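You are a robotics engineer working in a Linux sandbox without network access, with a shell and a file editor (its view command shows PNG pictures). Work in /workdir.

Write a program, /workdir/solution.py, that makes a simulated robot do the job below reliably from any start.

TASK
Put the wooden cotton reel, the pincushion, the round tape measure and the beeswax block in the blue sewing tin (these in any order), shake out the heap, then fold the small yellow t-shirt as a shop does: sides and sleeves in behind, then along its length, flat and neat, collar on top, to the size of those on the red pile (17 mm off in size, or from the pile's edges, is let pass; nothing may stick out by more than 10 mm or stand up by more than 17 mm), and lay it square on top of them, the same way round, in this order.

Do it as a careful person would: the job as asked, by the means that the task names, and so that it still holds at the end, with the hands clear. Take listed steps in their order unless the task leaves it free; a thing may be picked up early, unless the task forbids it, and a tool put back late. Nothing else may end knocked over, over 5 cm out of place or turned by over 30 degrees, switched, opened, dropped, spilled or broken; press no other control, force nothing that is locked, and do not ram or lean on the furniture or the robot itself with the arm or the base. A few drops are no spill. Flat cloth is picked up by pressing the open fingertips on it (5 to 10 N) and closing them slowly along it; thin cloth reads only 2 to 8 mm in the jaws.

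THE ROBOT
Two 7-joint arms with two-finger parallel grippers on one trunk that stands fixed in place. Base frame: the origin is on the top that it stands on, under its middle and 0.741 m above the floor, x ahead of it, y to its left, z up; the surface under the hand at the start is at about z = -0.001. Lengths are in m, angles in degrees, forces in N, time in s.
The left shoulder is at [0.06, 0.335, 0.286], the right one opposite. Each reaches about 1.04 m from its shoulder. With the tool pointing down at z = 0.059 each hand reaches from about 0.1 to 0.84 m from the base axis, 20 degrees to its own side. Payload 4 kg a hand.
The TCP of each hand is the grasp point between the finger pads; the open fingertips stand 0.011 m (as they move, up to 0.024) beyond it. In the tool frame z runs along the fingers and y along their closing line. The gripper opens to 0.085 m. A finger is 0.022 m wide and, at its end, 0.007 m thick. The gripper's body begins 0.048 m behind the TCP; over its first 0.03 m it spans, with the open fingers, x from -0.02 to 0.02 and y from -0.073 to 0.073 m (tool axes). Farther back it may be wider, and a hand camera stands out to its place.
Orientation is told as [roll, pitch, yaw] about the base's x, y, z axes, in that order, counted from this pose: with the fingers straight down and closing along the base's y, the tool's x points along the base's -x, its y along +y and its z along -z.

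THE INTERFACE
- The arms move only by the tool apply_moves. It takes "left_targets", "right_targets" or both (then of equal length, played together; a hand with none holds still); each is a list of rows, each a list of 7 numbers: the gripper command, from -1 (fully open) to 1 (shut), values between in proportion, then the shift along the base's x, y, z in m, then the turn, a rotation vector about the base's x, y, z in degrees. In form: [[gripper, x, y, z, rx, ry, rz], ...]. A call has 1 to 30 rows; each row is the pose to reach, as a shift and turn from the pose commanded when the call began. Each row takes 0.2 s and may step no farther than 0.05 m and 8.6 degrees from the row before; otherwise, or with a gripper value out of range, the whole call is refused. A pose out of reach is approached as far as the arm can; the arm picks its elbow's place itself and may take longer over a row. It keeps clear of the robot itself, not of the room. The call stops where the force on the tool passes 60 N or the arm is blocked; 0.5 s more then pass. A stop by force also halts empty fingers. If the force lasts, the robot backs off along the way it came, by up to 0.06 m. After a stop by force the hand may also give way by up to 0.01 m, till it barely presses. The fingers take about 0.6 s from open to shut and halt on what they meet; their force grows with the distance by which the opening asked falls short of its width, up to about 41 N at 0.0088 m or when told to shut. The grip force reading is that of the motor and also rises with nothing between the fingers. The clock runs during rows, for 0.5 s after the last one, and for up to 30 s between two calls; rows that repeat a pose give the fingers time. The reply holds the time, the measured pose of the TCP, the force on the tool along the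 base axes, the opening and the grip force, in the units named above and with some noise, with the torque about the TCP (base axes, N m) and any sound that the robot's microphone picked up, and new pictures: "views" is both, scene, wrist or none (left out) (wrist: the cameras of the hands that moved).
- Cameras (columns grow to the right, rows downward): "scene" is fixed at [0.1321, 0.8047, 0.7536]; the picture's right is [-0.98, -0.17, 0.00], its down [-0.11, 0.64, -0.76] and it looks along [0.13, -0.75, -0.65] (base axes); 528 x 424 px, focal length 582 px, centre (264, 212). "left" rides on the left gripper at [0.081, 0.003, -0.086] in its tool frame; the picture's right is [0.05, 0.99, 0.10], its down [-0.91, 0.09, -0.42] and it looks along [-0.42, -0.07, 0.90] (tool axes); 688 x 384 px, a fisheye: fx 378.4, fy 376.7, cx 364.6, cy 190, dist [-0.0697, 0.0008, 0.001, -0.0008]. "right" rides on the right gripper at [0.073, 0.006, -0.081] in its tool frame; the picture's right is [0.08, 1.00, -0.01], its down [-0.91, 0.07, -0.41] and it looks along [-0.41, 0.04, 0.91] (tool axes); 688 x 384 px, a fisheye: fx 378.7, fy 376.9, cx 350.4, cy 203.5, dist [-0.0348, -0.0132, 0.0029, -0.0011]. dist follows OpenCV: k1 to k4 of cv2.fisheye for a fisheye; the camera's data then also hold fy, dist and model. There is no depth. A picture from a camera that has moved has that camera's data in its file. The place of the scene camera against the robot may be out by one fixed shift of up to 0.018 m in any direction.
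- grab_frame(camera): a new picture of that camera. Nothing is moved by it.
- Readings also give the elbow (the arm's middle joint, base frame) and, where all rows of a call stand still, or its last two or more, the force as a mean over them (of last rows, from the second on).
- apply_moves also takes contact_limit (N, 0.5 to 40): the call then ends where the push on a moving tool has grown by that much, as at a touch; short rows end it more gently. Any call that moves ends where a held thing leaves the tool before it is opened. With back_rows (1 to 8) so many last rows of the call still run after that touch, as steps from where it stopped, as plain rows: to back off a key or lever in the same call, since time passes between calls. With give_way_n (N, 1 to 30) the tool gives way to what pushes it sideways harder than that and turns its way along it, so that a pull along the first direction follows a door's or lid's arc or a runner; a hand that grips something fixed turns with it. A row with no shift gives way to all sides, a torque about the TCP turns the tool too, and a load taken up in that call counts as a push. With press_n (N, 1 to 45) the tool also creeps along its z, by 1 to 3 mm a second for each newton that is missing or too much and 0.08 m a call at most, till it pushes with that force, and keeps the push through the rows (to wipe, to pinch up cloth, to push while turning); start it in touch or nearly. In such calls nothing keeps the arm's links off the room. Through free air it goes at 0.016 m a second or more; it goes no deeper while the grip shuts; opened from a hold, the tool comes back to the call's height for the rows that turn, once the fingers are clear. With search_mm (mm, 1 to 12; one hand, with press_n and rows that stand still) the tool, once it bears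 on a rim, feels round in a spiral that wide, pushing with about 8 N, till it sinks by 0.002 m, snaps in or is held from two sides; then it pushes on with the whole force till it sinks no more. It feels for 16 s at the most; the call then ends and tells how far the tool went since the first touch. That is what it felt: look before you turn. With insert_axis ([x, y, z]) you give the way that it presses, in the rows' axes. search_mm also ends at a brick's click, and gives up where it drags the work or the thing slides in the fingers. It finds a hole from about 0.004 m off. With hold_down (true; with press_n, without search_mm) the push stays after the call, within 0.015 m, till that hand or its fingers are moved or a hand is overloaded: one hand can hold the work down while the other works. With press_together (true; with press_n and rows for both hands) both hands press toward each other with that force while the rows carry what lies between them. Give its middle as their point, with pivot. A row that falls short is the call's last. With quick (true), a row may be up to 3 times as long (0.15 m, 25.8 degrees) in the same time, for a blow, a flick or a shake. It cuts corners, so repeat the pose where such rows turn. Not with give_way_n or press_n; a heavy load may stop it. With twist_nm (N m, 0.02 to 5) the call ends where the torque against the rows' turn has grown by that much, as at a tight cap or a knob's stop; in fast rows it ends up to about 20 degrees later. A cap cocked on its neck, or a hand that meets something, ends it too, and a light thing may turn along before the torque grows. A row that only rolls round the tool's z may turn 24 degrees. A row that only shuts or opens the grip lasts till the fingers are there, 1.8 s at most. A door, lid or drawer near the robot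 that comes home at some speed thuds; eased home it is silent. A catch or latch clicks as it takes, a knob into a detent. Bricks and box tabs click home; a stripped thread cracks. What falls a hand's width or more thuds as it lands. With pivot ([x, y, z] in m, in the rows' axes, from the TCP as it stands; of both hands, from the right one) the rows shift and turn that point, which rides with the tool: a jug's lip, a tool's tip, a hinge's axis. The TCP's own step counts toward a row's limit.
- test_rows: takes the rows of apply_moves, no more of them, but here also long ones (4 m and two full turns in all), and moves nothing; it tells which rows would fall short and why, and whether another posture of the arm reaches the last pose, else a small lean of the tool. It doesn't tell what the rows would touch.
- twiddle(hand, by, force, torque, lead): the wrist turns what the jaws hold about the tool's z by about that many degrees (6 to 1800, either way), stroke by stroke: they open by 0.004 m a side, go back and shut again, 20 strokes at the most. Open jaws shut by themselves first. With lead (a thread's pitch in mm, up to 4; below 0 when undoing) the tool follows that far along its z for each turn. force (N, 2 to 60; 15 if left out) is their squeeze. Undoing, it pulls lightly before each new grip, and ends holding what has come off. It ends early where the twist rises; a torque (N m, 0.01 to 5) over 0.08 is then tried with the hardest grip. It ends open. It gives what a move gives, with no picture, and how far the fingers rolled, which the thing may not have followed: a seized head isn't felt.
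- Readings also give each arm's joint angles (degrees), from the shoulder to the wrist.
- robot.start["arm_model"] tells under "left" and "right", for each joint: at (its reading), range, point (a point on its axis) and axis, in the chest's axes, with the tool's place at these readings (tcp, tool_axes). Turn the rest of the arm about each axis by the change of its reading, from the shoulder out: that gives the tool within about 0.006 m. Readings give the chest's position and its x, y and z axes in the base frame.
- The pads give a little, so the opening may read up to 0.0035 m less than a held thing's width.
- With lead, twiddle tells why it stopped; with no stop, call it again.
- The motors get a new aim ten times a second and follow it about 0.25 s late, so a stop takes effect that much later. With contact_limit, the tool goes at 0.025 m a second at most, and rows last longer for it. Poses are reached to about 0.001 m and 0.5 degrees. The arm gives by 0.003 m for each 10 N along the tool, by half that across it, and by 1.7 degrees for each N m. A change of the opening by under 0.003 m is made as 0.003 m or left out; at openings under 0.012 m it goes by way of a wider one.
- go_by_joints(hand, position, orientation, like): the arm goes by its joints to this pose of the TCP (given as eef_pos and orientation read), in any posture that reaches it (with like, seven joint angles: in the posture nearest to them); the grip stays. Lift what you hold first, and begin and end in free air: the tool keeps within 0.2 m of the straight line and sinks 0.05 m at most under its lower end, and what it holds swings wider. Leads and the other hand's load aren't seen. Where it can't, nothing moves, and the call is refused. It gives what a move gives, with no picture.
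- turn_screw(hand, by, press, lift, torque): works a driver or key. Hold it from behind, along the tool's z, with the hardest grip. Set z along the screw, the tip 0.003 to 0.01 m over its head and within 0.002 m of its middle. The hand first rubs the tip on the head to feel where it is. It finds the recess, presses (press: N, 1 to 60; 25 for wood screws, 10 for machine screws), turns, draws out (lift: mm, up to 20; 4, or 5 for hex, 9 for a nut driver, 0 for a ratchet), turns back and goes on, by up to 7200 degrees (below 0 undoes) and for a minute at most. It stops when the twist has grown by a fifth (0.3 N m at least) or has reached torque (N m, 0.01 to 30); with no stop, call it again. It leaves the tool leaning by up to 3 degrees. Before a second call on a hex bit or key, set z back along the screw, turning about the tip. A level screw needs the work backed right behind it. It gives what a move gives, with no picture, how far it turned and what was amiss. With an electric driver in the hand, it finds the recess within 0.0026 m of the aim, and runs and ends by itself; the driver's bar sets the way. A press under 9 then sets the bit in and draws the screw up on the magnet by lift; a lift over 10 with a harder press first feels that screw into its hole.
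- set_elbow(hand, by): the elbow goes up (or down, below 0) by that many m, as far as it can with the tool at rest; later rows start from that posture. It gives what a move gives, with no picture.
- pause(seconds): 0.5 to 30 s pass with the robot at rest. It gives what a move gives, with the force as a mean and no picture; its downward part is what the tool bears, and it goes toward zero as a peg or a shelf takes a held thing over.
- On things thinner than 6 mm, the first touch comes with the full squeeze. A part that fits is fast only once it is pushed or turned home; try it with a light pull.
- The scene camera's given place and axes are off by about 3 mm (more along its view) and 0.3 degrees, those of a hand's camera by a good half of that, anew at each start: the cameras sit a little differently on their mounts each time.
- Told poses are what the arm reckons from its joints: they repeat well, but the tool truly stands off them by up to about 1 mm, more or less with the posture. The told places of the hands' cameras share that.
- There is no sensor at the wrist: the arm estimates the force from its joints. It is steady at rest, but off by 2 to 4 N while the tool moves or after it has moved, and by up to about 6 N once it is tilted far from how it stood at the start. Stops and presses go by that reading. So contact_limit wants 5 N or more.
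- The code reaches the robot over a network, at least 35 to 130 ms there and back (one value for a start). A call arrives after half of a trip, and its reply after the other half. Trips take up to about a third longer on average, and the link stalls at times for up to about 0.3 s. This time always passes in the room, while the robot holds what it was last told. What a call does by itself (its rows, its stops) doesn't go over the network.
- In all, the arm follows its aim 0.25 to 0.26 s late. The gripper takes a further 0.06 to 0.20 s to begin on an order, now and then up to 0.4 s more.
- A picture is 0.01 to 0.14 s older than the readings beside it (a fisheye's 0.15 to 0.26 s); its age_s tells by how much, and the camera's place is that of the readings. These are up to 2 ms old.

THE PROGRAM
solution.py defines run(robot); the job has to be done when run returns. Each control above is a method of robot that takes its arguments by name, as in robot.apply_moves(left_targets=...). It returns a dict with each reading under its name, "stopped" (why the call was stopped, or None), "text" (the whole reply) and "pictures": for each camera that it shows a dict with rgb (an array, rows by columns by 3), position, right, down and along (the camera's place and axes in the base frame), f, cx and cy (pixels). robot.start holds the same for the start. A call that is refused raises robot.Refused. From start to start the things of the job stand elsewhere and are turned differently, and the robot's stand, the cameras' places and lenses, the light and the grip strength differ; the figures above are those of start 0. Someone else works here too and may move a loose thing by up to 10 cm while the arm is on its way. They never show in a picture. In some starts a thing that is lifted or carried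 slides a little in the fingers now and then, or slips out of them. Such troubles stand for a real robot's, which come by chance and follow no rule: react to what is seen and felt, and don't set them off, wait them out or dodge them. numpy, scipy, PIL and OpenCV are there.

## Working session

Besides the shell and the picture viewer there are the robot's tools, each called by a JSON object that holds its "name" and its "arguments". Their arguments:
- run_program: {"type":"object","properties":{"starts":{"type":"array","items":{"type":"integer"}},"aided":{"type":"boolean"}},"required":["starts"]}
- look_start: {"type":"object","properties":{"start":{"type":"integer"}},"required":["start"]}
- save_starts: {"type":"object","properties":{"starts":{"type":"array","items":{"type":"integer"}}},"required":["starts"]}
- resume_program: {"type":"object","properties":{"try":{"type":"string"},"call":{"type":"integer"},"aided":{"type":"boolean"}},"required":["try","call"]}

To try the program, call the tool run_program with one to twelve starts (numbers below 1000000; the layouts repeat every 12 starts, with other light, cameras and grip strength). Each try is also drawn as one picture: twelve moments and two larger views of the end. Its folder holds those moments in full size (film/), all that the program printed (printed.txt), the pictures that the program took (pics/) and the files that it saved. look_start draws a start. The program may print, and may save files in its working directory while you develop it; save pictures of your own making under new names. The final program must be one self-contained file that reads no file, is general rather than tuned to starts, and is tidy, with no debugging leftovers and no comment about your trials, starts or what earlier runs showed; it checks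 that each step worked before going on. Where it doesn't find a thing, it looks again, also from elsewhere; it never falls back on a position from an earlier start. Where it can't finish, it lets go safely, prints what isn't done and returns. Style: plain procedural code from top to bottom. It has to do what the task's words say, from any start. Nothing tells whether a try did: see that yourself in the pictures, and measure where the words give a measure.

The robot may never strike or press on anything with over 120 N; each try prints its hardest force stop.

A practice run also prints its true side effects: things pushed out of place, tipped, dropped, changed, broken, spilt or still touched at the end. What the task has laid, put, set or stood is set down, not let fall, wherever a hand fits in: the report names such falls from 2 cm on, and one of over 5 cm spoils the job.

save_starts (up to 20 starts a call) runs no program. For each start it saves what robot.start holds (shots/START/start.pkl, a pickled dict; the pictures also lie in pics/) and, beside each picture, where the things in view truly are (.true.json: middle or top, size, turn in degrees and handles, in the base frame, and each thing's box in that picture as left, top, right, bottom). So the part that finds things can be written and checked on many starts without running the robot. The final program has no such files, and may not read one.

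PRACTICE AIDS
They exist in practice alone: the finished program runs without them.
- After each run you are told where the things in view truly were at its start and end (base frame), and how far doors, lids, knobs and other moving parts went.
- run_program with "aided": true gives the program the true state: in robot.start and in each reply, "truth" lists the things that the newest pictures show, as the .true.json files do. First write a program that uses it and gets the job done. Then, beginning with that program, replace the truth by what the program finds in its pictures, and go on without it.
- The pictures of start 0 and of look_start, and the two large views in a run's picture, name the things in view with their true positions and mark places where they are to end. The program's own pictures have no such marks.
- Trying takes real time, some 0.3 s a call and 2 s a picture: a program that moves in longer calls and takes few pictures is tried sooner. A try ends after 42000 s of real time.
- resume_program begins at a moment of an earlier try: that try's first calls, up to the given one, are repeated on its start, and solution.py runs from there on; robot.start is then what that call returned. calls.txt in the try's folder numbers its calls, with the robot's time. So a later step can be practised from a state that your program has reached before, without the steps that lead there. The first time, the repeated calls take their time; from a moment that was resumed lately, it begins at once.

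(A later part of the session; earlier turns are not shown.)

```bash
cd /workdir && ls dev && wc -l dev/*.py && cat dev/b.sh && cat dev/a_motion.py
```

```text
a_motion.py
b.sh
b_vision.py
c_room.py
chk.py
crop.py
d_things.py
e.py
e_cloth.py
ed.py
f_pile.py
fake.py
fitik.py
g_job.py
gaps.py
geo.py
keys.pkl
kin.py
l.sh
lay.py
layouts.pkl
lib0.py
maps.py
maps0.py
maps1.py
mk.py
mosaic.py
o.sh
off.py
old
pk.py
plot.py
pre.py
res.py
sc.py
seen.pkl
sheet.py
st.py
sum.sh
tab.py
top.py
v.py
y_params.py
z_dev.py
z_exp.py
   496 dev/a_motion.py
   197 dev/b_vision.py
   138 dev/c_room.py
    15 dev/chk.py
    14 dev/crop.py
   141 dev/d_things.py
    40 dev/e.py
   267 dev/e_cloth.py
     4 dev/ed.py
   146 dev/f_pile.py
    34 dev/fake.py
    20 dev/fitik.py
   153 dev/g_job.py
    11 dev/gaps.py
    40 dev/geo.py
    22 dev/kin.py
    12 dev/lay.py
   101 dev/lib0.py
    25 dev/maps.py
    24 dev/maps0.py
    22 dev/maps1.py
    17 dev/mk.py
    10 dev/mosaic.py
    38 dev/off.py
    14 dev/pk.py
    15 dev/plot.py
    31 dev/pre.py
    27 dev/res.py
    27 dev/sc.py
    19 dev/sheet.py
    23 dev/st.py
    39 dev/tab.py
    33 dev/top.py
     9 dev/v.py
     2 dev/y_params.py
    55 dev/z_dev.py
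    35 dev/z_exp.py
  2316 total
#!/bin/bash
cd /workdir; python3 dev/mk.py dev/a_motion.py dev/b_vision.py dev/c_room.py dev/d_things.py dev/e_cloth.py dev/f_pile.py dev/g_job.py dev/y_params.py dev/z_dev.py dev/z_exp.py dev/e.py
export OMP_NUM_THREADS=1
[ $# -gt 0 ] && printf '%s\n' "$@" | xargs -P 2 -I{} sh -c 'python3 dev/fake.py $(echo {} | tr , " ") >/dev/null'
for s in "$@"; do f=/tmp/dry${s%%,*}/out.txt; echo -n "$s: "; grep -oE " t [0-9.]+" $f | tail -1 | tr '\n' ' '; grep -E "^cost|^[A-Za-z]*Error|^Failed|Starting|line .* in " $f | sed 's/|.*//; s/ *File.*py", line [0-9]* *, in//' | tr '\n' ';' | cut -c1-420; echo; done
import contextlib
import itertools

import cv2
import numpy as np
from scipy import ndimage
from scipy.sparse import csgraph
from scipy.spatial.transform import Rotation

HANDS = ('left', 'right')
OTHER = {'left': 'right', 'right': 'left'}
UP = np.array([0.0, 0.0, 1.0])
WIDEST = 0.085                      # opening of the jaws
FINGER = 0.022                      # width of a finger
TIP = 0.024                         # from the TCP to the shut fingertips
WRIST = 0.31                        # from the wrist joint to the TCP
UPPER_ARM, FOREARM = 0.421, 0.314
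TABLE = (1.45, 0.80)                # along the back wall, and out from it
SHELF_DEPTH, SHELF_HEIGHT = 0.34, 0.785
BRACKET_HEIGHT = 0.655
DRAWN_IN = (-18, 0, 120, 0, 78)     # joints 2 to 6 with the hand close to the pedestal
BARRED = 1000.0                     # the cost of what can't be done

st = {}                             # the robot, its newest readings and what has been found


class Failed(Exception):
    """A step could not be done."""


def expect(true, trouble):
    if not true:
        raise Failed(trouble)


# ---------------------------------------------------------------- geometry

def length(v):
    return np.linalg.norm(v, axis=-1)


def unit(v):
    return np.asarray(v, float) / (np.linalg.norm(v, axis=-1, keepdims=True) + 1e-12)


def heading(degrees):
    a = np.radians(degrees)
    return np.stack([np.cos(a), np.sin(a), 0 * a], -1)


def bearing(v):
    return np.degrees(np.arctan2(v[..., 1], v[..., 0]))


def wrap(degrees, period=360.0):
    return (degrees + period / 2) % period - period / 2


def at(point, height=0.0):
    """The place at this height above the table."""
    return np.array([point[0], point[1], st['table_z'] + height])


def turn(vector):
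    return Rotation.from_rotvec(vector, degrees=True).as_matrix()


def turn_between(first, second):
    return Rotation.from_matrix(second @ first.T).as_rotvec(degrees=True)


def tool(facing, lean=0.0, toward=0.0):
    """Tool axes: fingers down with the camera on the side `facing`, then leant to point `toward`."""
    return turn(lean * heading(toward - 90)) @ np.column_stack([heading(facing), heading(facing - 90), -UP])


def into(frame, points):
    """Points of the base frame as seen from a frame (x, y, yaw) on the table."""
    return (np.asarray(points)[..., :2] - frame[:2]) @ heading(frame[2] + np.array([0, 90]))[:, :2].T


def out_of(frame, points, height=0.0):
    """Points given in a frame (x, y, yaw) on the table, as places in the base frame."""
    return at(frame, height) + np.asarray(points, float) @ heading(frame[2] + np.array([0, 90]))


def placed(frames, points):
    """Where points given in a frame lie, for any number of frames."""
    x, y = heading(frames[..., None, 2])[..., :2], heading(frames[..., None, 2] + 90)[..., :2]
    return frames[..., None, :2] + points[:, :1] * x + points[:, 1:] * y


def shifted(frame, x, y=0.0, yaw=0.0):
    return np.r_[out_of(frame, (x, y))[:2], frame[2] + yaw]


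def lattice(low, high, count=8):
    return np.reshape(np.stack(np.meshgrid(*np.linspace(low, high, count).T), -1), (-1, 2))


def patch(frame, low, high, height=0.0):
    """Places that cover a rectangle given in a frame."""
    return out_of(frame, lattice(low, high), height)


def footprint(size, count=6):
    return lattice(-np.array(size[:2]) / 2, np.array(size[:2]) / 2, count)


def beside(frame, size, points):
    """How far points lie outside a rectangle; below zero inside it."""
    out = np.abs(into(frame, points)) - np.array(size[:2]) / 2
    return length(np.maximum(out, 0)) + np.minimum(out.max(-1), 0)


def lack(value, wanted, scale):
    """A cost that grows as a value falls short of what is wanted."""
    return (np.maximum(wanted - value, 0) / scale) ** 2


# ---------------------------------------------------------------- the arms' model

def pose(hand):
    """The place of the fingertips and the tool's axes."""
    axes = Rotation.from_euler('xyz', st['now'][hand + '_orientation'], degrees=True).as_matrix() @ tool(180)
    return st['now'][hand + '_eef_pos'] + TIP * axes[:, 2], axes


def joints(hand):
    return np.array(st['now'][hand + '_joint angles'], float)


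def holds(hand):
    return st['gap'][hand] == 0


def shoulder(hand):
    return st['arm'][hand]['shoulder']


def read_arms(start):
    st['arm'] = {}
    for hand in HANDS:
        arm = st['arm'][hand] = {key: np.array(value, float) for key, value in start['arm_model'][hand].items()}
        points = np.vstack([arm['point'], arm['tcp'] + TIP * arm['tool_axes'][2]]) + start['chest position']
        arm.update(foot=points[0], link=np.diff(points, axis=0), shoulder=np.r_[points[0, :2], points[1, 2]],
                   cross=np.cross(np.eye(3), unit(arm['axis'])[:, None]))


def kinematics(hand, q):
    """Fingertips, tool axes, and a point and the direction of each joint's axis, for any number of postures."""
    arm = st['arm'][hand]
    a = np.radians(q - arm['at'])[..., None, None]
    turns = np.eye(3) + np.sin(a) * arm['cross'] + (1 - np.cos(a)) * (arm['cross'] @ arm['cross'])
    for i in range(1, 7):
        turns[..., i, :, :] = turns[..., i - 1, :, :] @ turns[..., i, :, :]
    links = (turns @ arm['link'][..., None])[..., 0]
    ends = arm['foot'] + np.cumsum(links, -2)
    return ends[..., 6, :], turns[..., 6, :, :] @ arm['tool_axes'].T, ends - links, (turns @ arm['axis'][..., None])[..., 0]


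def settle(hand, q, tip, axes, free=np.ones(7)):
    """Joint angles for poses by the least change from q, as the arm finds them, and whether they get there."""
    for _ in range(9):
        now, now_axes, points, directions = kinematics(hand, q)
        spin = axes @ np.swapaxes(now_axes, -1, -2)
        error = np.concatenate([tip - now, 0.5 * (spin - np.swapaxes(spin, -1, -2))[..., [2, 0, 1], [1, 2, 0]]], -1)
        there = (np.abs(error).max(-1) < 0.001) & (np.trace(spin, axis1=-1, axis2=-2) > 2)
        if there.all():
            break
        columns = np.concatenate([np.cross(directions, now[..., None, :] - points), directions], -1) * free[:, None]
        square = np.swapaxes(columns, -1, -2) @ columns + 1e-5 * np.eye(6)
        change = np.degrees(columns @ np.linalg.solve(square, error[..., None]))[..., 0]
        q = q + change * np.minimum(1, 25 / (np.abs(change).max(-1, keepdims=True) + 1e-9))
    return q, there


def postures(hand, tip, axes, twist):
    """Elbow-up joint angles for a row of poses, with the upper arm twisted as given, and whether they get there."""
    wrist = tip - (TIP + WRIST) * axes[:, :, 2] - shoulder(hand)
    span = np.clip(length(wrist), 0.2, 0.73)
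    lift = np.arccos((UPPER_ARM ** 2 + span ** 2 - FOREARM ** 2) / (2 * UPPER_ARM * span))
    q = np.zeros((len(axes), 7))
    q[:, 0] = bearing(wrist) * st['arm'][hand]['axis'][0, 2]
    q[:, 1] = np.degrees(np.arccos(unit(wrist)[:, 2]) - lift)
    q[:, 3] = np.degrees(np.arccos((span ** 2 - UPPER_ARM ** 2 - FOREARM ** 2) / (2 * UPPER_ARM * FOREARM)))
    _, straight, _, directions = kinematics(hand, q)
    m = np.swapaxes(straight, 1, 2) @ axes
    angles = np.degrees([np.arctan2(m[:, 1, 2], m[:, 0, 2]), np.arccos(np.clip(m[:, 2, 2], -1, 1)), np.arctan2(m[:, 2, 1], -m[:, 2, 0])]).T
    angles = np.where(np.abs(angles[:, :1]) > 110, wrap(angles * [1, -1, 1] + [180, 0, 180]), angles)
    q[:, 4:] = angles * np.sign((directions[:, 4:] @ straight)[:, [0, 1, 2], [2, 1, 2]])
    for part in (0.5, 1):
        q[:, 2] = part * twist
        q, there = settle(hand, q, tip, axes, free=np.array([1, 1, 0, 1, 1, 1, 1]))
    return wrap(q), there


def joint_room(hand, q):
    """Degrees to the nearest end of a joint, or to a nearly straight elbow."""
    limits = st['arm'][hand]['range']
    return np.minimum(np.minimum(q - limits[:, 0], limits[:, 1] - q).min(-1), np.abs(q[..., 3]) - 10)


def arm_balls(hand, q):
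    """The arm as balls (x, y, z, radius): pedestal, upper arm, forearm, hand and fingers."""
    tip, axes, points, _ = kinematics(hand, q)
    top, elbow, wrist, gap = shoulder(hand), points[..., 3:4, :], points[..., 5:6, :], st['gap'][hand]
    parts = [(0, 0, -0.274, 0.045), (0, 0, -0.224, 0.042), (0, 0, -0.174, 0.042), (0, 0, -0.129, 0.042),
             (0.055, 0.02, -0.184, 0.03), (0.055, -0.02, -0.184, 0.03), (0.083, 0, -0.117, 0.024), (-0.045, 0, -0.144, 0.02)]
    for side in (-1, 1):
        parts += [(0, side * (0.035 + 0.22 * gap), -0.09, 0.02), (0, side * (0.015 + gap / 2), -0.052, 0.016),
                  (0, side * (0.004 + gap / 2), -0.019, 0.011)]
    parts = np.array(parts)
    centres = np.concatenate([top + 0 * elbow - np.array([0.25, 0.19, 0.13, 0.07, 0])[:, None] * UP,
                              top + np.linspace(0.2, 1, 5)[:, None] * (elbow - top),
                              elbow + np.linspace(0.25, 1, 4)[:, None] * (wrist - elbow),
                              tip[..., None, :] + parts[:, :3] @ np.swapaxes(axes, -1, -2)], -2)
    radii = np.r_[[0.05] * 4, 0.068, 0.058, 0.05, 0.05, 0.055, 0.062, 0.054, 0.046, 0.045, 0.052, parts[:, 3]]
    return np.concatenate([centres, radii[:, None] + 0 * centres[..., :1]], -1)


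def ball_gap(some, others):
    a, b = some[..., :3], others[..., :3]
    squares = (a * a).sum(-1)[..., None] + (b * b).sum(-1)[..., None, :] - 2 * a @ np.swapaxes(b, -1, -2)
    return (np.sqrt(np.abs(squares)) - some[..., None, 3] - others[..., None, :, 3]).min((-1, -2))


MAST = np.array([(0, 0, 0.03, 0.055), (0.025, 0, 0.09, 0.038), (-0.05, 0, 0.105, 0.035), (-0.085, 0, 0.11, 0.035)]
                + [(-0.005 - 0.2 * z, 0, 0.11 + z, 0.02) for z in np.arange(0.03, 0.9, 0.03)])


def room_gap(balls):
    """The least distance of an arm from the walls, the shelf, the table, what stands on it and its own pedestal."""
    moving = balls[..., 5:, :]
    along, out = np.moveaxis(into(st['table'], moving), -1, 0)
    height, radius = moving[..., 2] - st['table_z'], moving[..., 3]
    shelf = np.hypot(np.maximum(out - SHELF_DEPTH, 0), np.maximum(SHELF_HEIGHT - height, 0))
    shelf[..., :6] += 0.02          # the elbow passes under it even at its highest
    strut = BRACKET_HEIGHT + (SHELF_HEIGHT - BRACKET_HEIGHT) * out / 0.28
    bracket = np.hypot(np.minimum(np.abs(along - 0.015), np.abs(along - TABLE[0] + 0.015)),
                       np.maximum.reduce([0.9 * (strut - height), out - 0.28, 0 * out]))
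    gaps = [along, out, shelf, bracket]
    for frame, size in st['boxes'].values():
        gaps.append(np.hypot(np.maximum(beside(frame, size, moving), 0), np.maximum(height - size[2], 0)))
    return np.minimum.reduce([(np.minimum.reduce(gaps) - radius).min(-1), (height - radius)[..., :-6].min(-1),
                              ball_gap(moving, MAST), ball_gap(balls[..., 15:, :], balls[..., :7, :])])


# ---------------------------------------------------------------- planning

LEANS = np.array([np.zeros(3)] + [lean * heading(side) for lean in (8, 16, 25, 35, 46, 58, 72, 86) for side in range(0, 360, 30)])


def cut_up(paths, step, swing):
    """Each hand's waypoints (place, axes, a size) with so many put between that no step or turn is too large."""
    result = {hand: [path[0]] for hand, path in paths.items()}
    for k in range(1, max(map(len, paths.values()))):
        legs = {hand: (result[hand][-1], path[min(k, len(path) - 1)]) for hand, path in paths.items()}
        turns = {hand: turn_between(a[1], b[1]) for hand, (a, b) in legs.items()}
        count = int(np.ceil(max(max(length(b[0] - a[0]) / step, length(turns[hand]) / swing, 1) for hand, (a, b) in legs.items())))
        for hand, (a, b) in legs.items():
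            result[hand] += [(a[0] + f * (b[0] - a[0]), turn(f * turns[hand]) @ a[1], (1 - f) * abs(a[2]) + f * abs(b[2]))
                             for f in np.arange(1, count) / count] + [b]
    return result


def strain(hand, q, there, other):
    """The cost of postures: it grows near joint ends, near the room and near the other arm's balls."""
    balls = arm_balls(hand, q)
    gap, room = np.minimum(room_gap(balls), ball_gap(balls, other)), joint_room(hand, q)
    return lack(gap, 0.03, 0.01) + lack(room, 15, 6) + lack(np.abs(q[..., 5]), 20, 12) + BARRED * (~there | (gap < 0.004) | (room < 2.5))


def best_leans(hand, nodes, others, anew):
    """The cheapest way to lean one tool along its nodes (place, axes, lean allowed): cost, axes and postures.

    An allowance below zero keeps the closing line level, so that both fingertips touch together.
    """
    layers = []
    for (tip, wanted, slack), other in zip(nodes, others):
        leans = LEANS[(length(LEANS) <= abs(slack) + 0.5) & ((slack > 0) | (np.abs(LEANS[:, 0]) < 0.1))]
        axes, own = wanted @ turn(leans), 2 * (length(leans) / max(abs(slack), 1)) ** 2
        if layers:
            total = cost[:, None] + 8 * length(layers[-1][0][:, None, :, 2] - axes[:, :, 2]) ** 2
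            back = total.argmin(0)
            q, there = settle(hand, layers[-1][1][back], tip, axes)
            cost = total.min(0) + own + strain(hand, q, there, other) + (np.abs(q - layers[-1][1][back]).max(1) / 40) ** 4
        elif anew:
            twist = np.repeat([0, 25, -25, 55, -55], len(axes))
            axes, back = np.tile(axes, (5, 1, 1)), None
            q, there = postures(hand, tip, axes, twist)
            cost = np.tile(own, 5) + (twist / 60) ** 2 + strain(hand, q, there, other)
        else:
            axes, q, back, cost = pose(hand)[1][None], joints(hand)[None], None, np.zeros(1)
        layers.append((axes, q, back))
    best, chosen = cost.argmin(), []
    for axes, q, back in layers[::-1]:
        chosen.insert(0, (axes[best], q[best]))
        best = None if back is None else back[best]
    return cost.min(), [axes for axes, _ in chosen], np.array([q for _, q in chosen])


def plan(paths, anew=False):
    """Leans and postures for waypoints (place, axes, lean allowed); `anew` leaves the first posture free."""
    nodes = cut_up(paths, 0.09, 30)
    count = len(next(iter(nodes.values())))
    balls = {hand: [arm_balls(hand, joints(hand))[:5 if hand in paths or anew and not holds(hand) else None]] * count
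             for hand in HANDS}
    result = {'cost': {}, 'path': {}, 'q': {}}
    for hand in list(paths) * len(paths):
        result['cost'][hand], axes, result['q'][hand] = best_leans(hand, nodes[hand], balls[OTHER[hand]], anew)
        result['path'][hand] = [(node[0] + FINGER / 2 * abs(a[2, 0]) * UP, a) for node, a in zip(nodes[hand], axes)]
        balls[hand] = arm_balls(hand, result['q'][hand])
    return dict(result, cost=sum(result['cost'].values()))


def cheapest(plans, good=0):
    """The cheapest of some plans, or the first that is good enough."""
    best = {'cost': np.inf}
    for one in plans:
        best = min(best, one, key=lambda one: one['cost'])
        if best['cost'] < good:
            break
    return best


def half_turned(path):
    return [(tip, axes * [-1, -1, 1], slack) for tip, axes, slack in path]


def plan_either_way(paths):
    """The best plan from a free posture, with each tool as given or half a turn round."""
    choices = [[(plan({hand: way}, True)['cost'], hand, way) for way in (path, half_turned(path))] for hand, path in paths.items()]
    best = {'cost': np.inf}
    for choice in sorted(itertools.product(*choices), key=lambda choice: sum(c[0] for c in choice)):
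        if sum(c[0] for c in choice) < best['cost'] - 1:
            best = cheapest([best, plan({hand: way for _, hand, way in choice}, True)])
    return best


# ---------------------------------------------------------------- moving

def command(name, **arguments):
    st['now'] = getattr(st['robot'], name)(**arguments)
    return st['now']


def jaw(hand):
    return st['now'][hand + '_finger_gap']


def force(hand):
    return np.array(st['now'][hand + '_ft_force'])


def grip_value(gap):
    return float(np.clip(1 - 2 * gap / WIDEST, -1, 1))


def check_rows(rows):
    """Refuse rows in which an arm would fall short or come to touch something."""
    balls = {hand: arm_balls(hand, joints(hand)) for hand in HANDS}
    for hand in rows:
        angles = [joints(hand)]
        for tip, axes, _ in rows[hand][1:]:
            q, there = settle(hand, angles[-1], tip, axes)
            if not there or joint_room(hand, q) < -2:
                raise Failed('the %s arm does not reach' % hand)
            angles.append(q)
        balls[hand] = arm_balls(hand, np.array(angles))
    gaps = np.minimum.reduce([room_gap(balls[hand]) for hand in rows] + [ball_gap(*balls.values())])
    if gaps.min() < min(0, gaps[0]) - 0.004:
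        raise Failed('an arm has no room for its move')


def move(paths, pace=0.045, rest=0, **options):
    """Go along waypoints (fingertips, axes, opening; None keeps one), `pace` metres a row; False if stopped."""
    full = {}
    for hand, path in paths.items():
        full[hand] = [(*pose(hand), st['gap'][hand])]
        for given in path:
            full[hand].append(tuple(old if new is None else new for old, new in zip(full[hand][-1], (*given, None, None))))
    rows = cut_up(full, pace, 24 if options.get('quick') else 8)
    check_rows(rows)
    rows = {hand: [(tip - TIP * axes[:, 2], axes, gap) for tip, axes, gap in row + row[-1:] * rest] for hand, row in rows.items()}
    for first in range(0, len(next(iter(rows.values()))) - 1, 30):
        targets = {}
        for hand, row in rows.items():
            (origin, origin_axes, _), *part = row[first:first + 31]
            targets[hand + '_targets'] = [[grip_value(gap), *(p - origin), *turn_between(origin_axes, axes)] for p, axes, gap in part]
            st['gap'][hand] = float(part[-1][2])
        if command('apply_moves', **targets, **options)['stopped']:
            return False
    return True


def upright(hand):
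    """The tool's axes without its lean."""
    axes = pose(hand)[1]
    return turn(unit(np.cross(axes[:, 2], -UP)) * np.degrees(np.arccos(np.clip(-axes[2, 2], -1, 1)))) @ axes


def carry(paths, **options):
    """Go along waypoints (fingertips, axes, lean allowed), leaning the tools as the arms need."""
    best = plan({hand: [(pose(hand)[0], upright(hand), 90)] + path for hand, path in paths.items()})
    return move({hand: path[1:] for hand, path in best['path'].items()}, **options)


def joint_line(first, second):
    return np.linspace(first, second, 3 + int(np.abs(second - first)[:6].max() / 4 + abs(second - first)[6] / 20))[1:-1]


def is_free(hand, q, other, floor):
    """Which postures keep the least gap and the hand's least height given in `floor`."""
    balls = arm_balls(hand, q)
    return (np.minimum(room_gap(balls), ball_gap(balls, other)) >= floor[0]) & ((balls[:, 13:, 2] - balls[:, 13:, 3]).min(1) >= floor[1])


def joint_route(hand, goal):
    """Postures that lead to the goal by straight lines in the joints; None if no way is found."""
    now = joints(hand)
    other = arm_balls(OTHER[hand], joints(OTHER[hand]))
    ends = arm_balls(hand, np.array([now, goal]))
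    if ball_gap(ends[1], other) < 0:
        return None
    floor = (min(0.014, room_gap(ends).min(), ball_gap(ends, other).min()) - 0.002,
             min(st['table_z'] + 0.14, (ends[:, 13:, 2] - ends[:, 13:, 3]).min()) - 0.01)
    chance = np.random.default_rng(0)
    spread = np.linspace(4, 45, 240)[:, None] * [1, 0.6, 1, 0.6, 0.5, 0.6, 0.3]
    vias = now + np.clip(chance.uniform(-0.3, 1.3, (len(spread), 1)), 0, 1) * (goal - now) + chance.normal(0, spread)
    vias[:100:4, 1:6] = DRAWN_IN + chance.normal(0, spread[:100:4, 1:6])
    nodes = np.vstack([now, goal, vias[(joint_room(hand, vias) > 4) & is_free(hand, vias, other, floor)]])
    costs = np.abs(nodes[:, None] - nodes).max(2) + 15
    for _ in range(1500):
        route, onward = [0], csgraph.dijkstra(costs, indices=1, return_predecessors=True)[1]
        if onward[0] < 0:
            break
        while route[-1] != 1 and is_free(hand, joint_line(nodes[route[-1]], nodes[onward[route[-1]]]), other, floor).all():
            route.append(onward[route[-1]])
        if route[-1] == 1:
            return list(nodes[route[1:]])
        blocked = [route[-1], onward[route[-1]]]
        costs[blocked] += 4
        costs[blocked, blocked[::-1]] = np.inf
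    return None


def go_to_posture(hand, goal):
    """Take an empty hand through free air to these joint angles; False if no way is found."""
    route = joint_route(hand, goal) if np.abs(goal - joints(hand)).max() > 1 else []
    while route:
        tip, axes, _, _ = kinematics(hand, route[0])
        orientation = Rotation.from_matrix(axes @ tool(180).T).as_euler('xyz', degrees=True)
        try:
            command('go_by_joints', hand=hand, position=(tip - TIP * axes[:, 2]).tolist(),
                    orientation=orientation.tolist(), like=route[0].tolist())
        except st['robot'].Refused:
            if np.abs(route[0] - joints(hand)).max() < 15:
                return False
            route.insert(0, (route[0] + joints(hand)) / 2)
            continue
        if st['now']['stopped']:
            raise Failed('the %s arm was stopped on its way' % hand)
        route.pop(0)
    return route is not None


def make_way(hand, balls):
    """Park an empty hand well clear of these balls, unless it is so already; False if no way is found."""
    if holds(hand) or ball_gap(arm_balls(hand, joints(hand))[6:], balls) > 0.035:
        return True
    side, far, high = (np.ravel(a) for a in np.meshgrid(np.arange(-170, 171, 10), (0.23, 0.28, 0.35, 0.45), (0.17, 0.3)))
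    tips = at(shoulder(hand)) + far[:, None] * heading(side) + high[:, None] * UP
    q, there = postures(hand, tips, np.array([tool(s) for s in side]), 0)
    q[:, 6] = np.clip(joints(hand)[6], -150, 150)
    cost = (strain(hand, q, there, arm_balls(OTHER[hand], joints(OTHER[hand]))) + np.abs(q - joints(hand)).max(1) / 30
            + lack(ball_gap(arm_balls(hand, q)[:, 6:], balls), 0.08, 0.015))
    return any(go_to_posture(hand, q[i]) for i in np.argsort(cost)[:24:3] if cost[i] < BARRED)


def begin(best):
    """Take the empty hands to where a plan begins, and an idle hand out of its way."""
    def arrive(hand):
        if hand in best['q']:
            return go_to_posture(hand, best['q'][hand][0])
        return make_way(hand, arm_balls(OTHER[hand], best['q'][OTHER[hand]]).reshape(-1, 4))

    expect(best['cost'] < BARRED, 'the arms do not reach')
    order = sorted(HANDS, key=lambda hand: hand in best['q'])
    for first, second in (order, order, order[::-1]):
        there = arrive(first)
        if arrive(second) and (there or arrive(first)):
            return
        for hand in (hand for hand in (second, first, second) if not holds(hand)):
            go_to_posture(hand, np.r_[joints(hand)[0], DRAWN_IN, joints(hand)[6]])
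    raise Failed('the arms find no way')
```

```bash
cd /workdir && cat dev/b_vision.py dev/c_room.py
```

```text
# ---------------------------------------------------------------- pictures

CELL, REACH = 0.002, 0.4            # a pixel of a map of the table, and how far a map reaches from its middle


def project(picture, points):
    """Where points of the base frame lie in a hand camera's picture."""
    offset = np.asarray(points) - picture['position']
    x, y, z = offset @ picture['right'], offset @ picture['down'], offset @ picture['along']
    radius = np.hypot(x, y) + 1e-9
    angle = np.minimum(np.arctan2(radius, z), 1.35)
    scale = angle * np.polyval([*picture['dist'][::-1], 1], angle * angle) / radius
    return np.stack([picture['cx'] + picture['f'] * x * scale, picture['cy'] + picture['fy'] * y * scale], -1)


def rays(picture, pixels):
    """The directions in which a hand camera sees these pixels."""
    flat = (np.asarray(pixels, float) - [picture['cx'], picture['cy']]) / [picture['f'], picture['fy']]
    angle = length(flat)
    for _ in range(8):
        angle = length(flat) / np.polyval([*picture['dist'][::-1], 1], angle * angle)
    across = unit(flat) @ np.array([picture['right'], picture['down']])
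    return across * np.sin(angle)[..., None] + np.cos(angle)[..., None] * picture['along']


def on_level(picture, pixels, height):
    """Where these pixels lie if they are at this height above the table."""
    directions = rays(picture, pixels)
    return picture['position'] + directions * (st['table_z'] + height - picture['position'][2]) / np.minimum(directions[..., 2:], -0.01)


def robot_in(picture, hand):
    """The pixels that the robot's own parts hide."""
    hidden = np.zeros(picture['rgb'].shape[:2], np.uint8)
    tip, axes = pose(hand)
    half = jaw(hand) / 2
    for side in (-1, 1):
        finger = [(x, side * y, z) for x in (-0.014, 0.014) for y, z in
                  ((half - 0.002, 0.002), (half + 0.01, 0.002), (half - 0.002, -0.055), (half + 0.024, -0.05))]
        knuckle = [(x, side * y, z) for x in (-0.022, 0.022) for y, z in
                   ((half - 0.002, -0.04), (half + 0.022, -0.04), (0, -0.1), (half + 0.035, -0.1))]
        for part in (finger, knuckle):
            cv2.fillConvexPoly(hidden, cv2.convexHull(project(picture, tip + part @ axes.T).astype(np.int32)), 1)
    links = [arm_balls(hand, joints(hand))[:12], arm_balls(OTHER[hand], joints(OTHER[hand]))]
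    balls = np.vstack([MAST, *links, *((link[1:] + link[:-1]) / 2 for link in links)])
    sight = unit(balls[:, :3] - picture['position'])
    across = unit(np.cross(sight, [0.3, 0.5, 0.8]))
    rings = heading(np.arange(0, 360, 30))[:, :2] @ np.stack([across, np.cross(sight, across)], 1)
    for ring in project(picture, balls[:, None, :3] + rings * (balls[:, None, 3:] + 0.008))[sight @ picture['along'] > 0.2]:
        cv2.fillConvexPoly(hidden, ring.astype(np.int32), 1)
    return hidden > 0


def look(hand):
    """A new picture from a hand's camera."""
    picture = dict(st['robot'].grab_frame(camera=hand)['pictures'][hand])
    picture['hidden'] = robot_in(picture, hand)
    return picture


def colours(picture):
    return np.moveaxis(cv2.GaussianBlur(picture['rgb'].astype(np.float32), (0, 0), 0.8) + 1, -1, 0)


def yellowness(picture):
    red, green, blue = colours(picture)
    return (np.minimum(red, green) - blue) / (np.maximum(red, green) + 40)


def redness(picture):
    red, green, _ = colours(picture)
    return 4 * (red - green) / (red + green)


def greenness(picture):
    red, green, blue = colours(picture)
    return 2.5 * (green - (red + blue) / 2 - np.maximum(np.maximum(red, blue) - green, 0)) / green


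def blueness(picture):
    red, green, blue = colours(picture)
    return 3 * (blue - np.maximum(red, green)) / blue


def whiteness(picture):
    return colours(picture).min(0) / 100 - 0.8


def creaminess(picture):
    red, green, blue = colours(picture)
    return np.minimum(red, green) / 100 - 0.7 - np.maximum(blue - green, 0) / 50


def not_table(picture):
    return 3 * np.maximum.reduce([redness(picture), blueness(picture), 3 * yellowness(picture) - 0.4]) - 0.3


def grid(reach, cell):
    steps = cell * np.arange(-round(reach / cell), round(reach / cell) + 1)
    return np.stack(np.meshgrid(steps, steps, indexing='ij'), -1)


def sample(picture, values, points):
    """The values that a picture has at a grid of points, and how well it shows each of them."""
    pixels = project(picture, points).astype(np.float32)
    clear = cv2.distanceTransform(np.pad(~picture['hidden'][1:-1, 1:-1], 1).astype(np.uint8), cv2.DIST_L2, 3)
    steep = np.clip(unit(picture['position'] - points)[..., 2], 0, 1)
    weight = cv2.remap(np.clip((clear - 1) / 10, 0, 1), pixels, None, cv2.INTER_LINEAR) * steep ** 6
    return cv2.remap(values.astype(np.float32), pixels, None, cv2.INTER_LINEAR), weight


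def from_above(pictures, measure, frame, reach, height):
    """A map round a frame of what `measure` finds in the pictures, and where the map is known."""
    points = out_of(frame, grid(reach, CELL), height)
    values, weights = np.moveaxis([sample(picture, measure(picture), points) for picture in pictures], 1, 0)
    return (values * weights).sum(0) / (weights.sum(0) + 1e-9), weights.sum(0) > 1e-4


def read_cameras(start):
    """Each hand camera's data in its tool's frame, counted from the fingertips."""
    st['camera'] = {}
    for hand in HANDS:
        picture, (tip, axes) = start['pictures'][hand], pose(hand)
        st['camera'][hand] = dict(picture, position=(picture['position'] - tip) @ axes,
                                  **{key: picture[key] @ axes for key in ('right', 'down', 'along')})


def in_sight(hand, q, points):
    """For each posture, which points the camera would see above the fingers and past the other arm and the mast."""
    camera, (tip, axes, _, _) = st['camera'][hand], kinematics(hand, q)
    pixels = project(camera, (points - tip[:, None]) @ axes)
    lowest = project(camera, [0.014, 0, 0])[1] - 6
    framed = (pixels > 8).all(-1) & (pixels < [camera['rgb'].shape[1] - 8, lowest]).all(-1)
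    eye = (tip + axes @ camera['position'])[:, None]
    balls = np.vstack([MAST, arm_balls(OTHER[hand], joints(OTHER[hand])), arm_balls(hand, joints(hand))[:5]])
    to_balls, sight = balls[:, :3] - eye, points - eye
    along = np.clip(unit(sight) @ np.swapaxes(to_balls, 1, 2), 0, length(sight)[..., None])
    return framed & ((to_balls ** 2).sum(-1)[:, None] - along ** 2 > (balls[:, 3] + 0.012) ** 2).all(-1), sight


def view(points, heights=(0.42, 0.52, 0.6), most=2, enough=0.98):
    """Pictures by the empty hands that together show these points from above."""
    pictures, wanted = [], np.ones(len(points), bool)
    while len(pictures) < most and wanted.mean() > 1 - enough:
        middle, choices = points[wanted].mean(0), []
        aside = np.vstack([np.zeros(3), *(far * heading(np.arange(0, 360, 45)) for far in (0.1, 0.22))])
        eyes = np.array([at(middle + shift, height) for shift in aside for height in heights for _ in range(12)])
        for hand in (hand for hand in HANDS if not holds(hand)):
            camera, other = st['camera'][hand], arm_balls(OTHER[hand], joints(OTHER[hand]))
            axes = np.tile([tool(facing) for facing in st['table'][2] + np.arange(0, 360, 30)], (len(eyes) // 12, 1, 1))
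            swing = np.cross(axes @ rays(camera, [camera['cx'], 0.68 * camera['cy']]), unit(middle - eyes))
            axes = turn(unit(swing) * np.degrees(np.arcsin(length(swing)))[:, None]) @ axes
            q, there = postures(hand, eyes - axes @ camera['position'], axes, 0)
            cost = strain(hand, q, there, other) + np.abs(q - joints(hand)).max(1) / 60
            q, cost = np.vstack([joints(hand), q[cost < BARRED]]), np.r_[-1, cost[cost < BARRED]]
            seen, sight = in_sight(hand, q, points)
            cost += 40 * (1 - seen * np.abs(unit(sight)[..., 2]))[:, wanted].mean(1) + 10 * length(sight).mean(1)
            for i in np.argsort(cost)[:24]:
                direct = is_free(hand, joint_line(joints(hand), q[i]), other, (0, 0)).all()
                choices.append((cost[i] - 6 * direct, hand, q[i], seen[i]))
        for _, hand, q, seen in sorted(choices, key=lambda choice: choice[0]):
            if pictures and not (seen & wanted).any():
                return pictures
            if go_to_posture(hand, q):
                break
        pictures.append(look(hand))
        wanted &= ~in_sight(hand, joints(hand)[None], points)[0][0]
    return pictures


def disc(radius):
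    return cv2.getStructuringElement(cv2.MORPH_ELLIPSE, (2 * radius + 1, 2 * radius + 1))


def outline_of(mask):
    """The outline of a map's largest blob, anticlockwise from above, in the map's frame; None if there is none."""
    contours, _ = cv2.findContours(mask.astype(np.uint8), cv2.RETR_EXTERNAL, cv2.CHAIN_APPROX_NONE)
    if not contours:
        return None
    return (max(contours, key=cv2.contourArea)[:, 0, ::-1] - (len(mask) - 1) / 2) * CELL


def area(outline):
    return cv2.contourArea(outline.astype(np.float32))


def filled(outline, reach=REACH):
    mask = np.zeros((int(2 * reach / CELL + 1.5),) * 2, np.uint8)
    return cv2.fillPoly(mask, [np.round((np.asarray(outline)[:, ::-1] + reach) / CELL).astype(np.int32)], 1) > 0


def overlap(first, second):
    """The share that two outlines have in common."""
    first, second = filled(first), filled(second)
    return (first & second).sum() / max((first | second).sum(), 1)


# ---------------------------------------------------------------- finding things

BOARD = (0.29, 0.19, 0.011)         # sizes: length, width, height
TIN, TIN_FLOOR = (0.17, 0.14, 0.035), 0.004
PILE = (0.229, 0.189, 0.042)
BASKET = (0.3, 0.23, 0.085)
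SIZES = {'pincushion': (0.048, 0.048, 0.04), 'tape measure': (0.05, 0.05, 0.018),
         'reel': (0.032, 0.032, 0.042), 'beeswax': (0.045, 0.028, 0.02)}

# How each thing looks from above: length, width, corner radius and height of its outline, and its colour.
LOOKS = {'board': (0.285, 0.185, 0, 0.011, not_table),
         'tin': (0.167, 0.137, 0.012, 0.033, blueness), 'pile': (0.206, 0.178, 0.012, 0.038, redness),
         'basket': (0.296, 0.226, 0.025, 0.075, not_table), 'pincushion': (0.048, 0.048, 0.024, 0.024, greenness),
         'tape measure': (0.05, 0.05, 0.025, 0.018, whiteness), 'reel': (0.032, 0.032, 0.016, 0.042, creaminess),
         'beeswax': (0.045, 0.028, 0.002, 0.02, creaminess)}
SURE = 0.72                         # the least score of a match that is believed


def level(points):
    """The height of the highest surface under some places: the table's, the board's or the pile's."""
    return max(size[2] * float(np.min(beside(st[name], size, points)) < 0) for name, size in (('board', BOARD), ('pile', PILE)))


def free_room(points, but=None):
    """How far places on the table lie from its edges, the robot's feet and what stands on it."""
    along, out = np.moveaxis(into(st['table'], points), -1, 0)
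    gaps = [along, out, TABLE[0] - along, TABLE[1] - out, length(points[..., :2]) - 0.05]
    gaps += [length(points[..., :2] - shoulder(hand)[:2]) - 0.055 for hand in HANDS]
    return np.min(gaps + [beside(*box, points) for name, box in st['boxes'].items() if name != but], 0)


def edge_directions(image, faint):
    """Cosine and sine of twice the direction of the edges in a map, fading where they are faint."""
    x, y = np.gradient(image, axis=(0, 1))
    return np.dstack([(x * x - y * y).sum(2), 2 * (x * y).sum(2)]) / ((x * x + y * y).sum(2, keepdims=True) + faint ** 2)


def template(name, yaw, cell):
    long, wide, corner, _, _ = LOOKS[name]
    out = (beside(np.array([0, 0, yaw]), (long - 2 * corner, wide - 2 * corner), grid(np.hypot(long, wide) / 2 + 2 * cell, cell)) - corner) / cell
    rim, inside, round_it = np.exp(-2 * out ** 2), out < 0, (out > 0) & (out < 0.1 * wide / cell)
    return np.dstack([edge_directions(out[..., None], 0.1) * rim[..., None] / rim.sum(),
                      0.6 * inside / inside.sum() - 0.4 * round_it / round_it.sum()]).astype(np.float32)


def find(pictures, name, near, reach, base=0.0, but=()):
    """The best match for a thing within reach of a place and outside some boxes: its frame and how good it is."""
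    long, wide, corner, height, colour = LOOKS[name]
    frame, cell = np.r_[near[:2], 0], max(long / 24, 0.002)
    yaws = np.arange(0, 180, 5.0) if 2 * corner < long else np.zeros(1)
    while True:
        half = np.hypot(long, wide) / 2 + 2 * cell
        points, total, weights = out_of(frame, grid(half + reach, cell), base + height), 0, 1e-4
        for picture in pictures:
            layers = np.dstack([np.log(picture['rgb'] + 40.0), np.clip(colour(picture), 0, 1)])
            values, weight = sample(picture, cv2.GaussianBlur(layers, (0, 0), np.clip(350 * cell, 1, 5)), points)
            weight = cv2.erode(weight, disc(1))[..., None]
            total, weights = total + weight * np.dstack([edge_directions(values[..., :3], 0.03 + 6 * min(cell, 0.01)), values[..., 3]]), weights + weight
        total[beside(shifted(st['table'], TABLE[0] / 2, TABLE[1] / 2), TABLE, points) > 0.02] = 0
        for box in but:
            total[beside(*box, points) < 0] = 0
        scores = np.array([cv2.matchTemplate((total / weights).astype(np.float32), template(name, yaw, cell), cv2.TM_CCORR) for yaw in yaws])
        k, *spot = np.unravel_index(scores.argmax(), scores.shape)
        frame = np.r_[out_of(frame, (np.array(spot) - (len(scores[k]) - 1) / 2) * cell)[:2], frame[2] + yaws[k]]
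        if cell < max(0.0011, long / 160):
            return frame, scores.max()
        reach, cell = 1.5 * cell, cell / 2.6
        yaws = np.degrees(2 * cell / long) * np.arange(-4, 5) if len(yaws) > 1 else yaws


def find_table(pictures):
    """The table's frame, in the corner of the two walls, from the edges of its green top."""
    rims = [np.zeros((0, 2))]
    for picture in pictures:
        red, green, blue = colours(picture)
        top = cv2.morphologyEx(((green > 1.13 * red) & (green > 1.08 * blue) & (green > 40)).astype(np.uint8), cv2.MORPH_OPEN, disc(2))
        contours, _ = cv2.findContours(top, cv2.RETR_EXTERNAL, cv2.CHAIN_APPROX_NONE)
        rims += [on_level(picture, contour[:, 0], 0)[:, :2] for contour in contours if cv2.contourArea(contour) > 3000]
    rim = np.vstack(rims)
    if len(rim) < 300:
        raise Failed('the table is not to be seen')
    angles = np.arange(-60, 60, 0.25)
    ahead = rim @ heading(angles)[:, :2].T
    at_wall = np.abs(ahead - np.percentile(ahead, 98, axis=0)) < 0.006
    best = at_wall.sum(0).argmax()
    left = heading(angles[best] + 90)
    right_wall = min(np.percentile(rim @ left[:2], 0.5) - 0.008, shoulder('right') @ left - 0.1)
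    corner = (np.median(ahead[at_wall[:, best], best]) + 0.008) * heading(angles[best]) + right_wall * left
    st['table'] = np.r_[corner[:2], angles[best] + 90]


def find_furnishings(pictures):
    """Find the board with the tin, the pile and the baskets; False if one of them is in doubt."""
    middle = out_of(st['table'], np.array(TABLE) / 2)
    st['tin'], tin = find(pictures, 'tin', middle, 0.7, BOARD[2])
    st['board'], board = find(pictures, 'board', st['tin'], 0.15)
    st['pile'], pile = find(pictures, 'pile', middle, 0.7, but=[(st['board'], BOARD)])
    st['boxes'], scores = {'pile': (st['pile'], PILE)}, [tin, board, pile]
    for name in ('one basket', 'other basket'):
        frame, score = find(pictures, 'basket', middle, 0.7, but=[(st['board'], BOARD), *st['boxes'].values()])
        st['boxes'][name] = (frame, BASKET)
        scores.append(score)
    return min(scores) > SURE


def feel_table():
    """Find the table's height by resting the fingertips on a bare place."""
    spots = patch(st['table'], (0.2, 0.14), (1.25, 0.38))
    off_board = beside(st['board'], BOARD, spots)
    spots = spots[np.argsort(lack(np.minimum(free_room(spots), off_board), 0.07, 0.03) + off_board)[:4]]
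    best = cheapest([plan({hand: [(spot + up * UP, upright(hand), slack) for up, slack in ((0.15, 25), (0.07, 8), (0, 0))]}, True)
                     for spot in spots for hand in HANDS])
    begin(best)
    (hand, (above, _, (spot, axes))), = best['path'].items()
    move({hand: [(spot + 0.016 * UP, axes, 0.02)]})
    for _ in range(8):
        before = pose(hand)[0][2]
        command('apply_moves', **{hand + '_targets': [[grip_value(0.02), 0, 0, 0, 0, 0, 0]] * 12}, press_n=7)
        if before - pose(hand)[0][2] < 0.002:
            st['table_z'] = pose(hand)[0][2]
            return move({hand: [above]})
    raise Failed('the table is not to be felt')


def survey():
    start = st['robot'].start
    pictures = [dict(start['pictures'][hand], hidden=robot_in(start['pictures'][hand], hand)) for hand in HANDS]
    find_table(pictures)
    for parts in (2, 4):
        for low, high in itertools.pairwise(np.linspace(0.05, TABLE[0] - 0.05, parts + 1)):
            points = patch(st['table'], (low, 0.1), (high, 0.68), 0.04)
            pictures += view(points, heights=(0.45, 0.55, 0.62), most=2, enough=0.88)
            find_table(pictures)
        if find_furnishings(pictures):
            return feel_table()
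    raise Failed('the tin, the pile or a basket is not to be seen')
```

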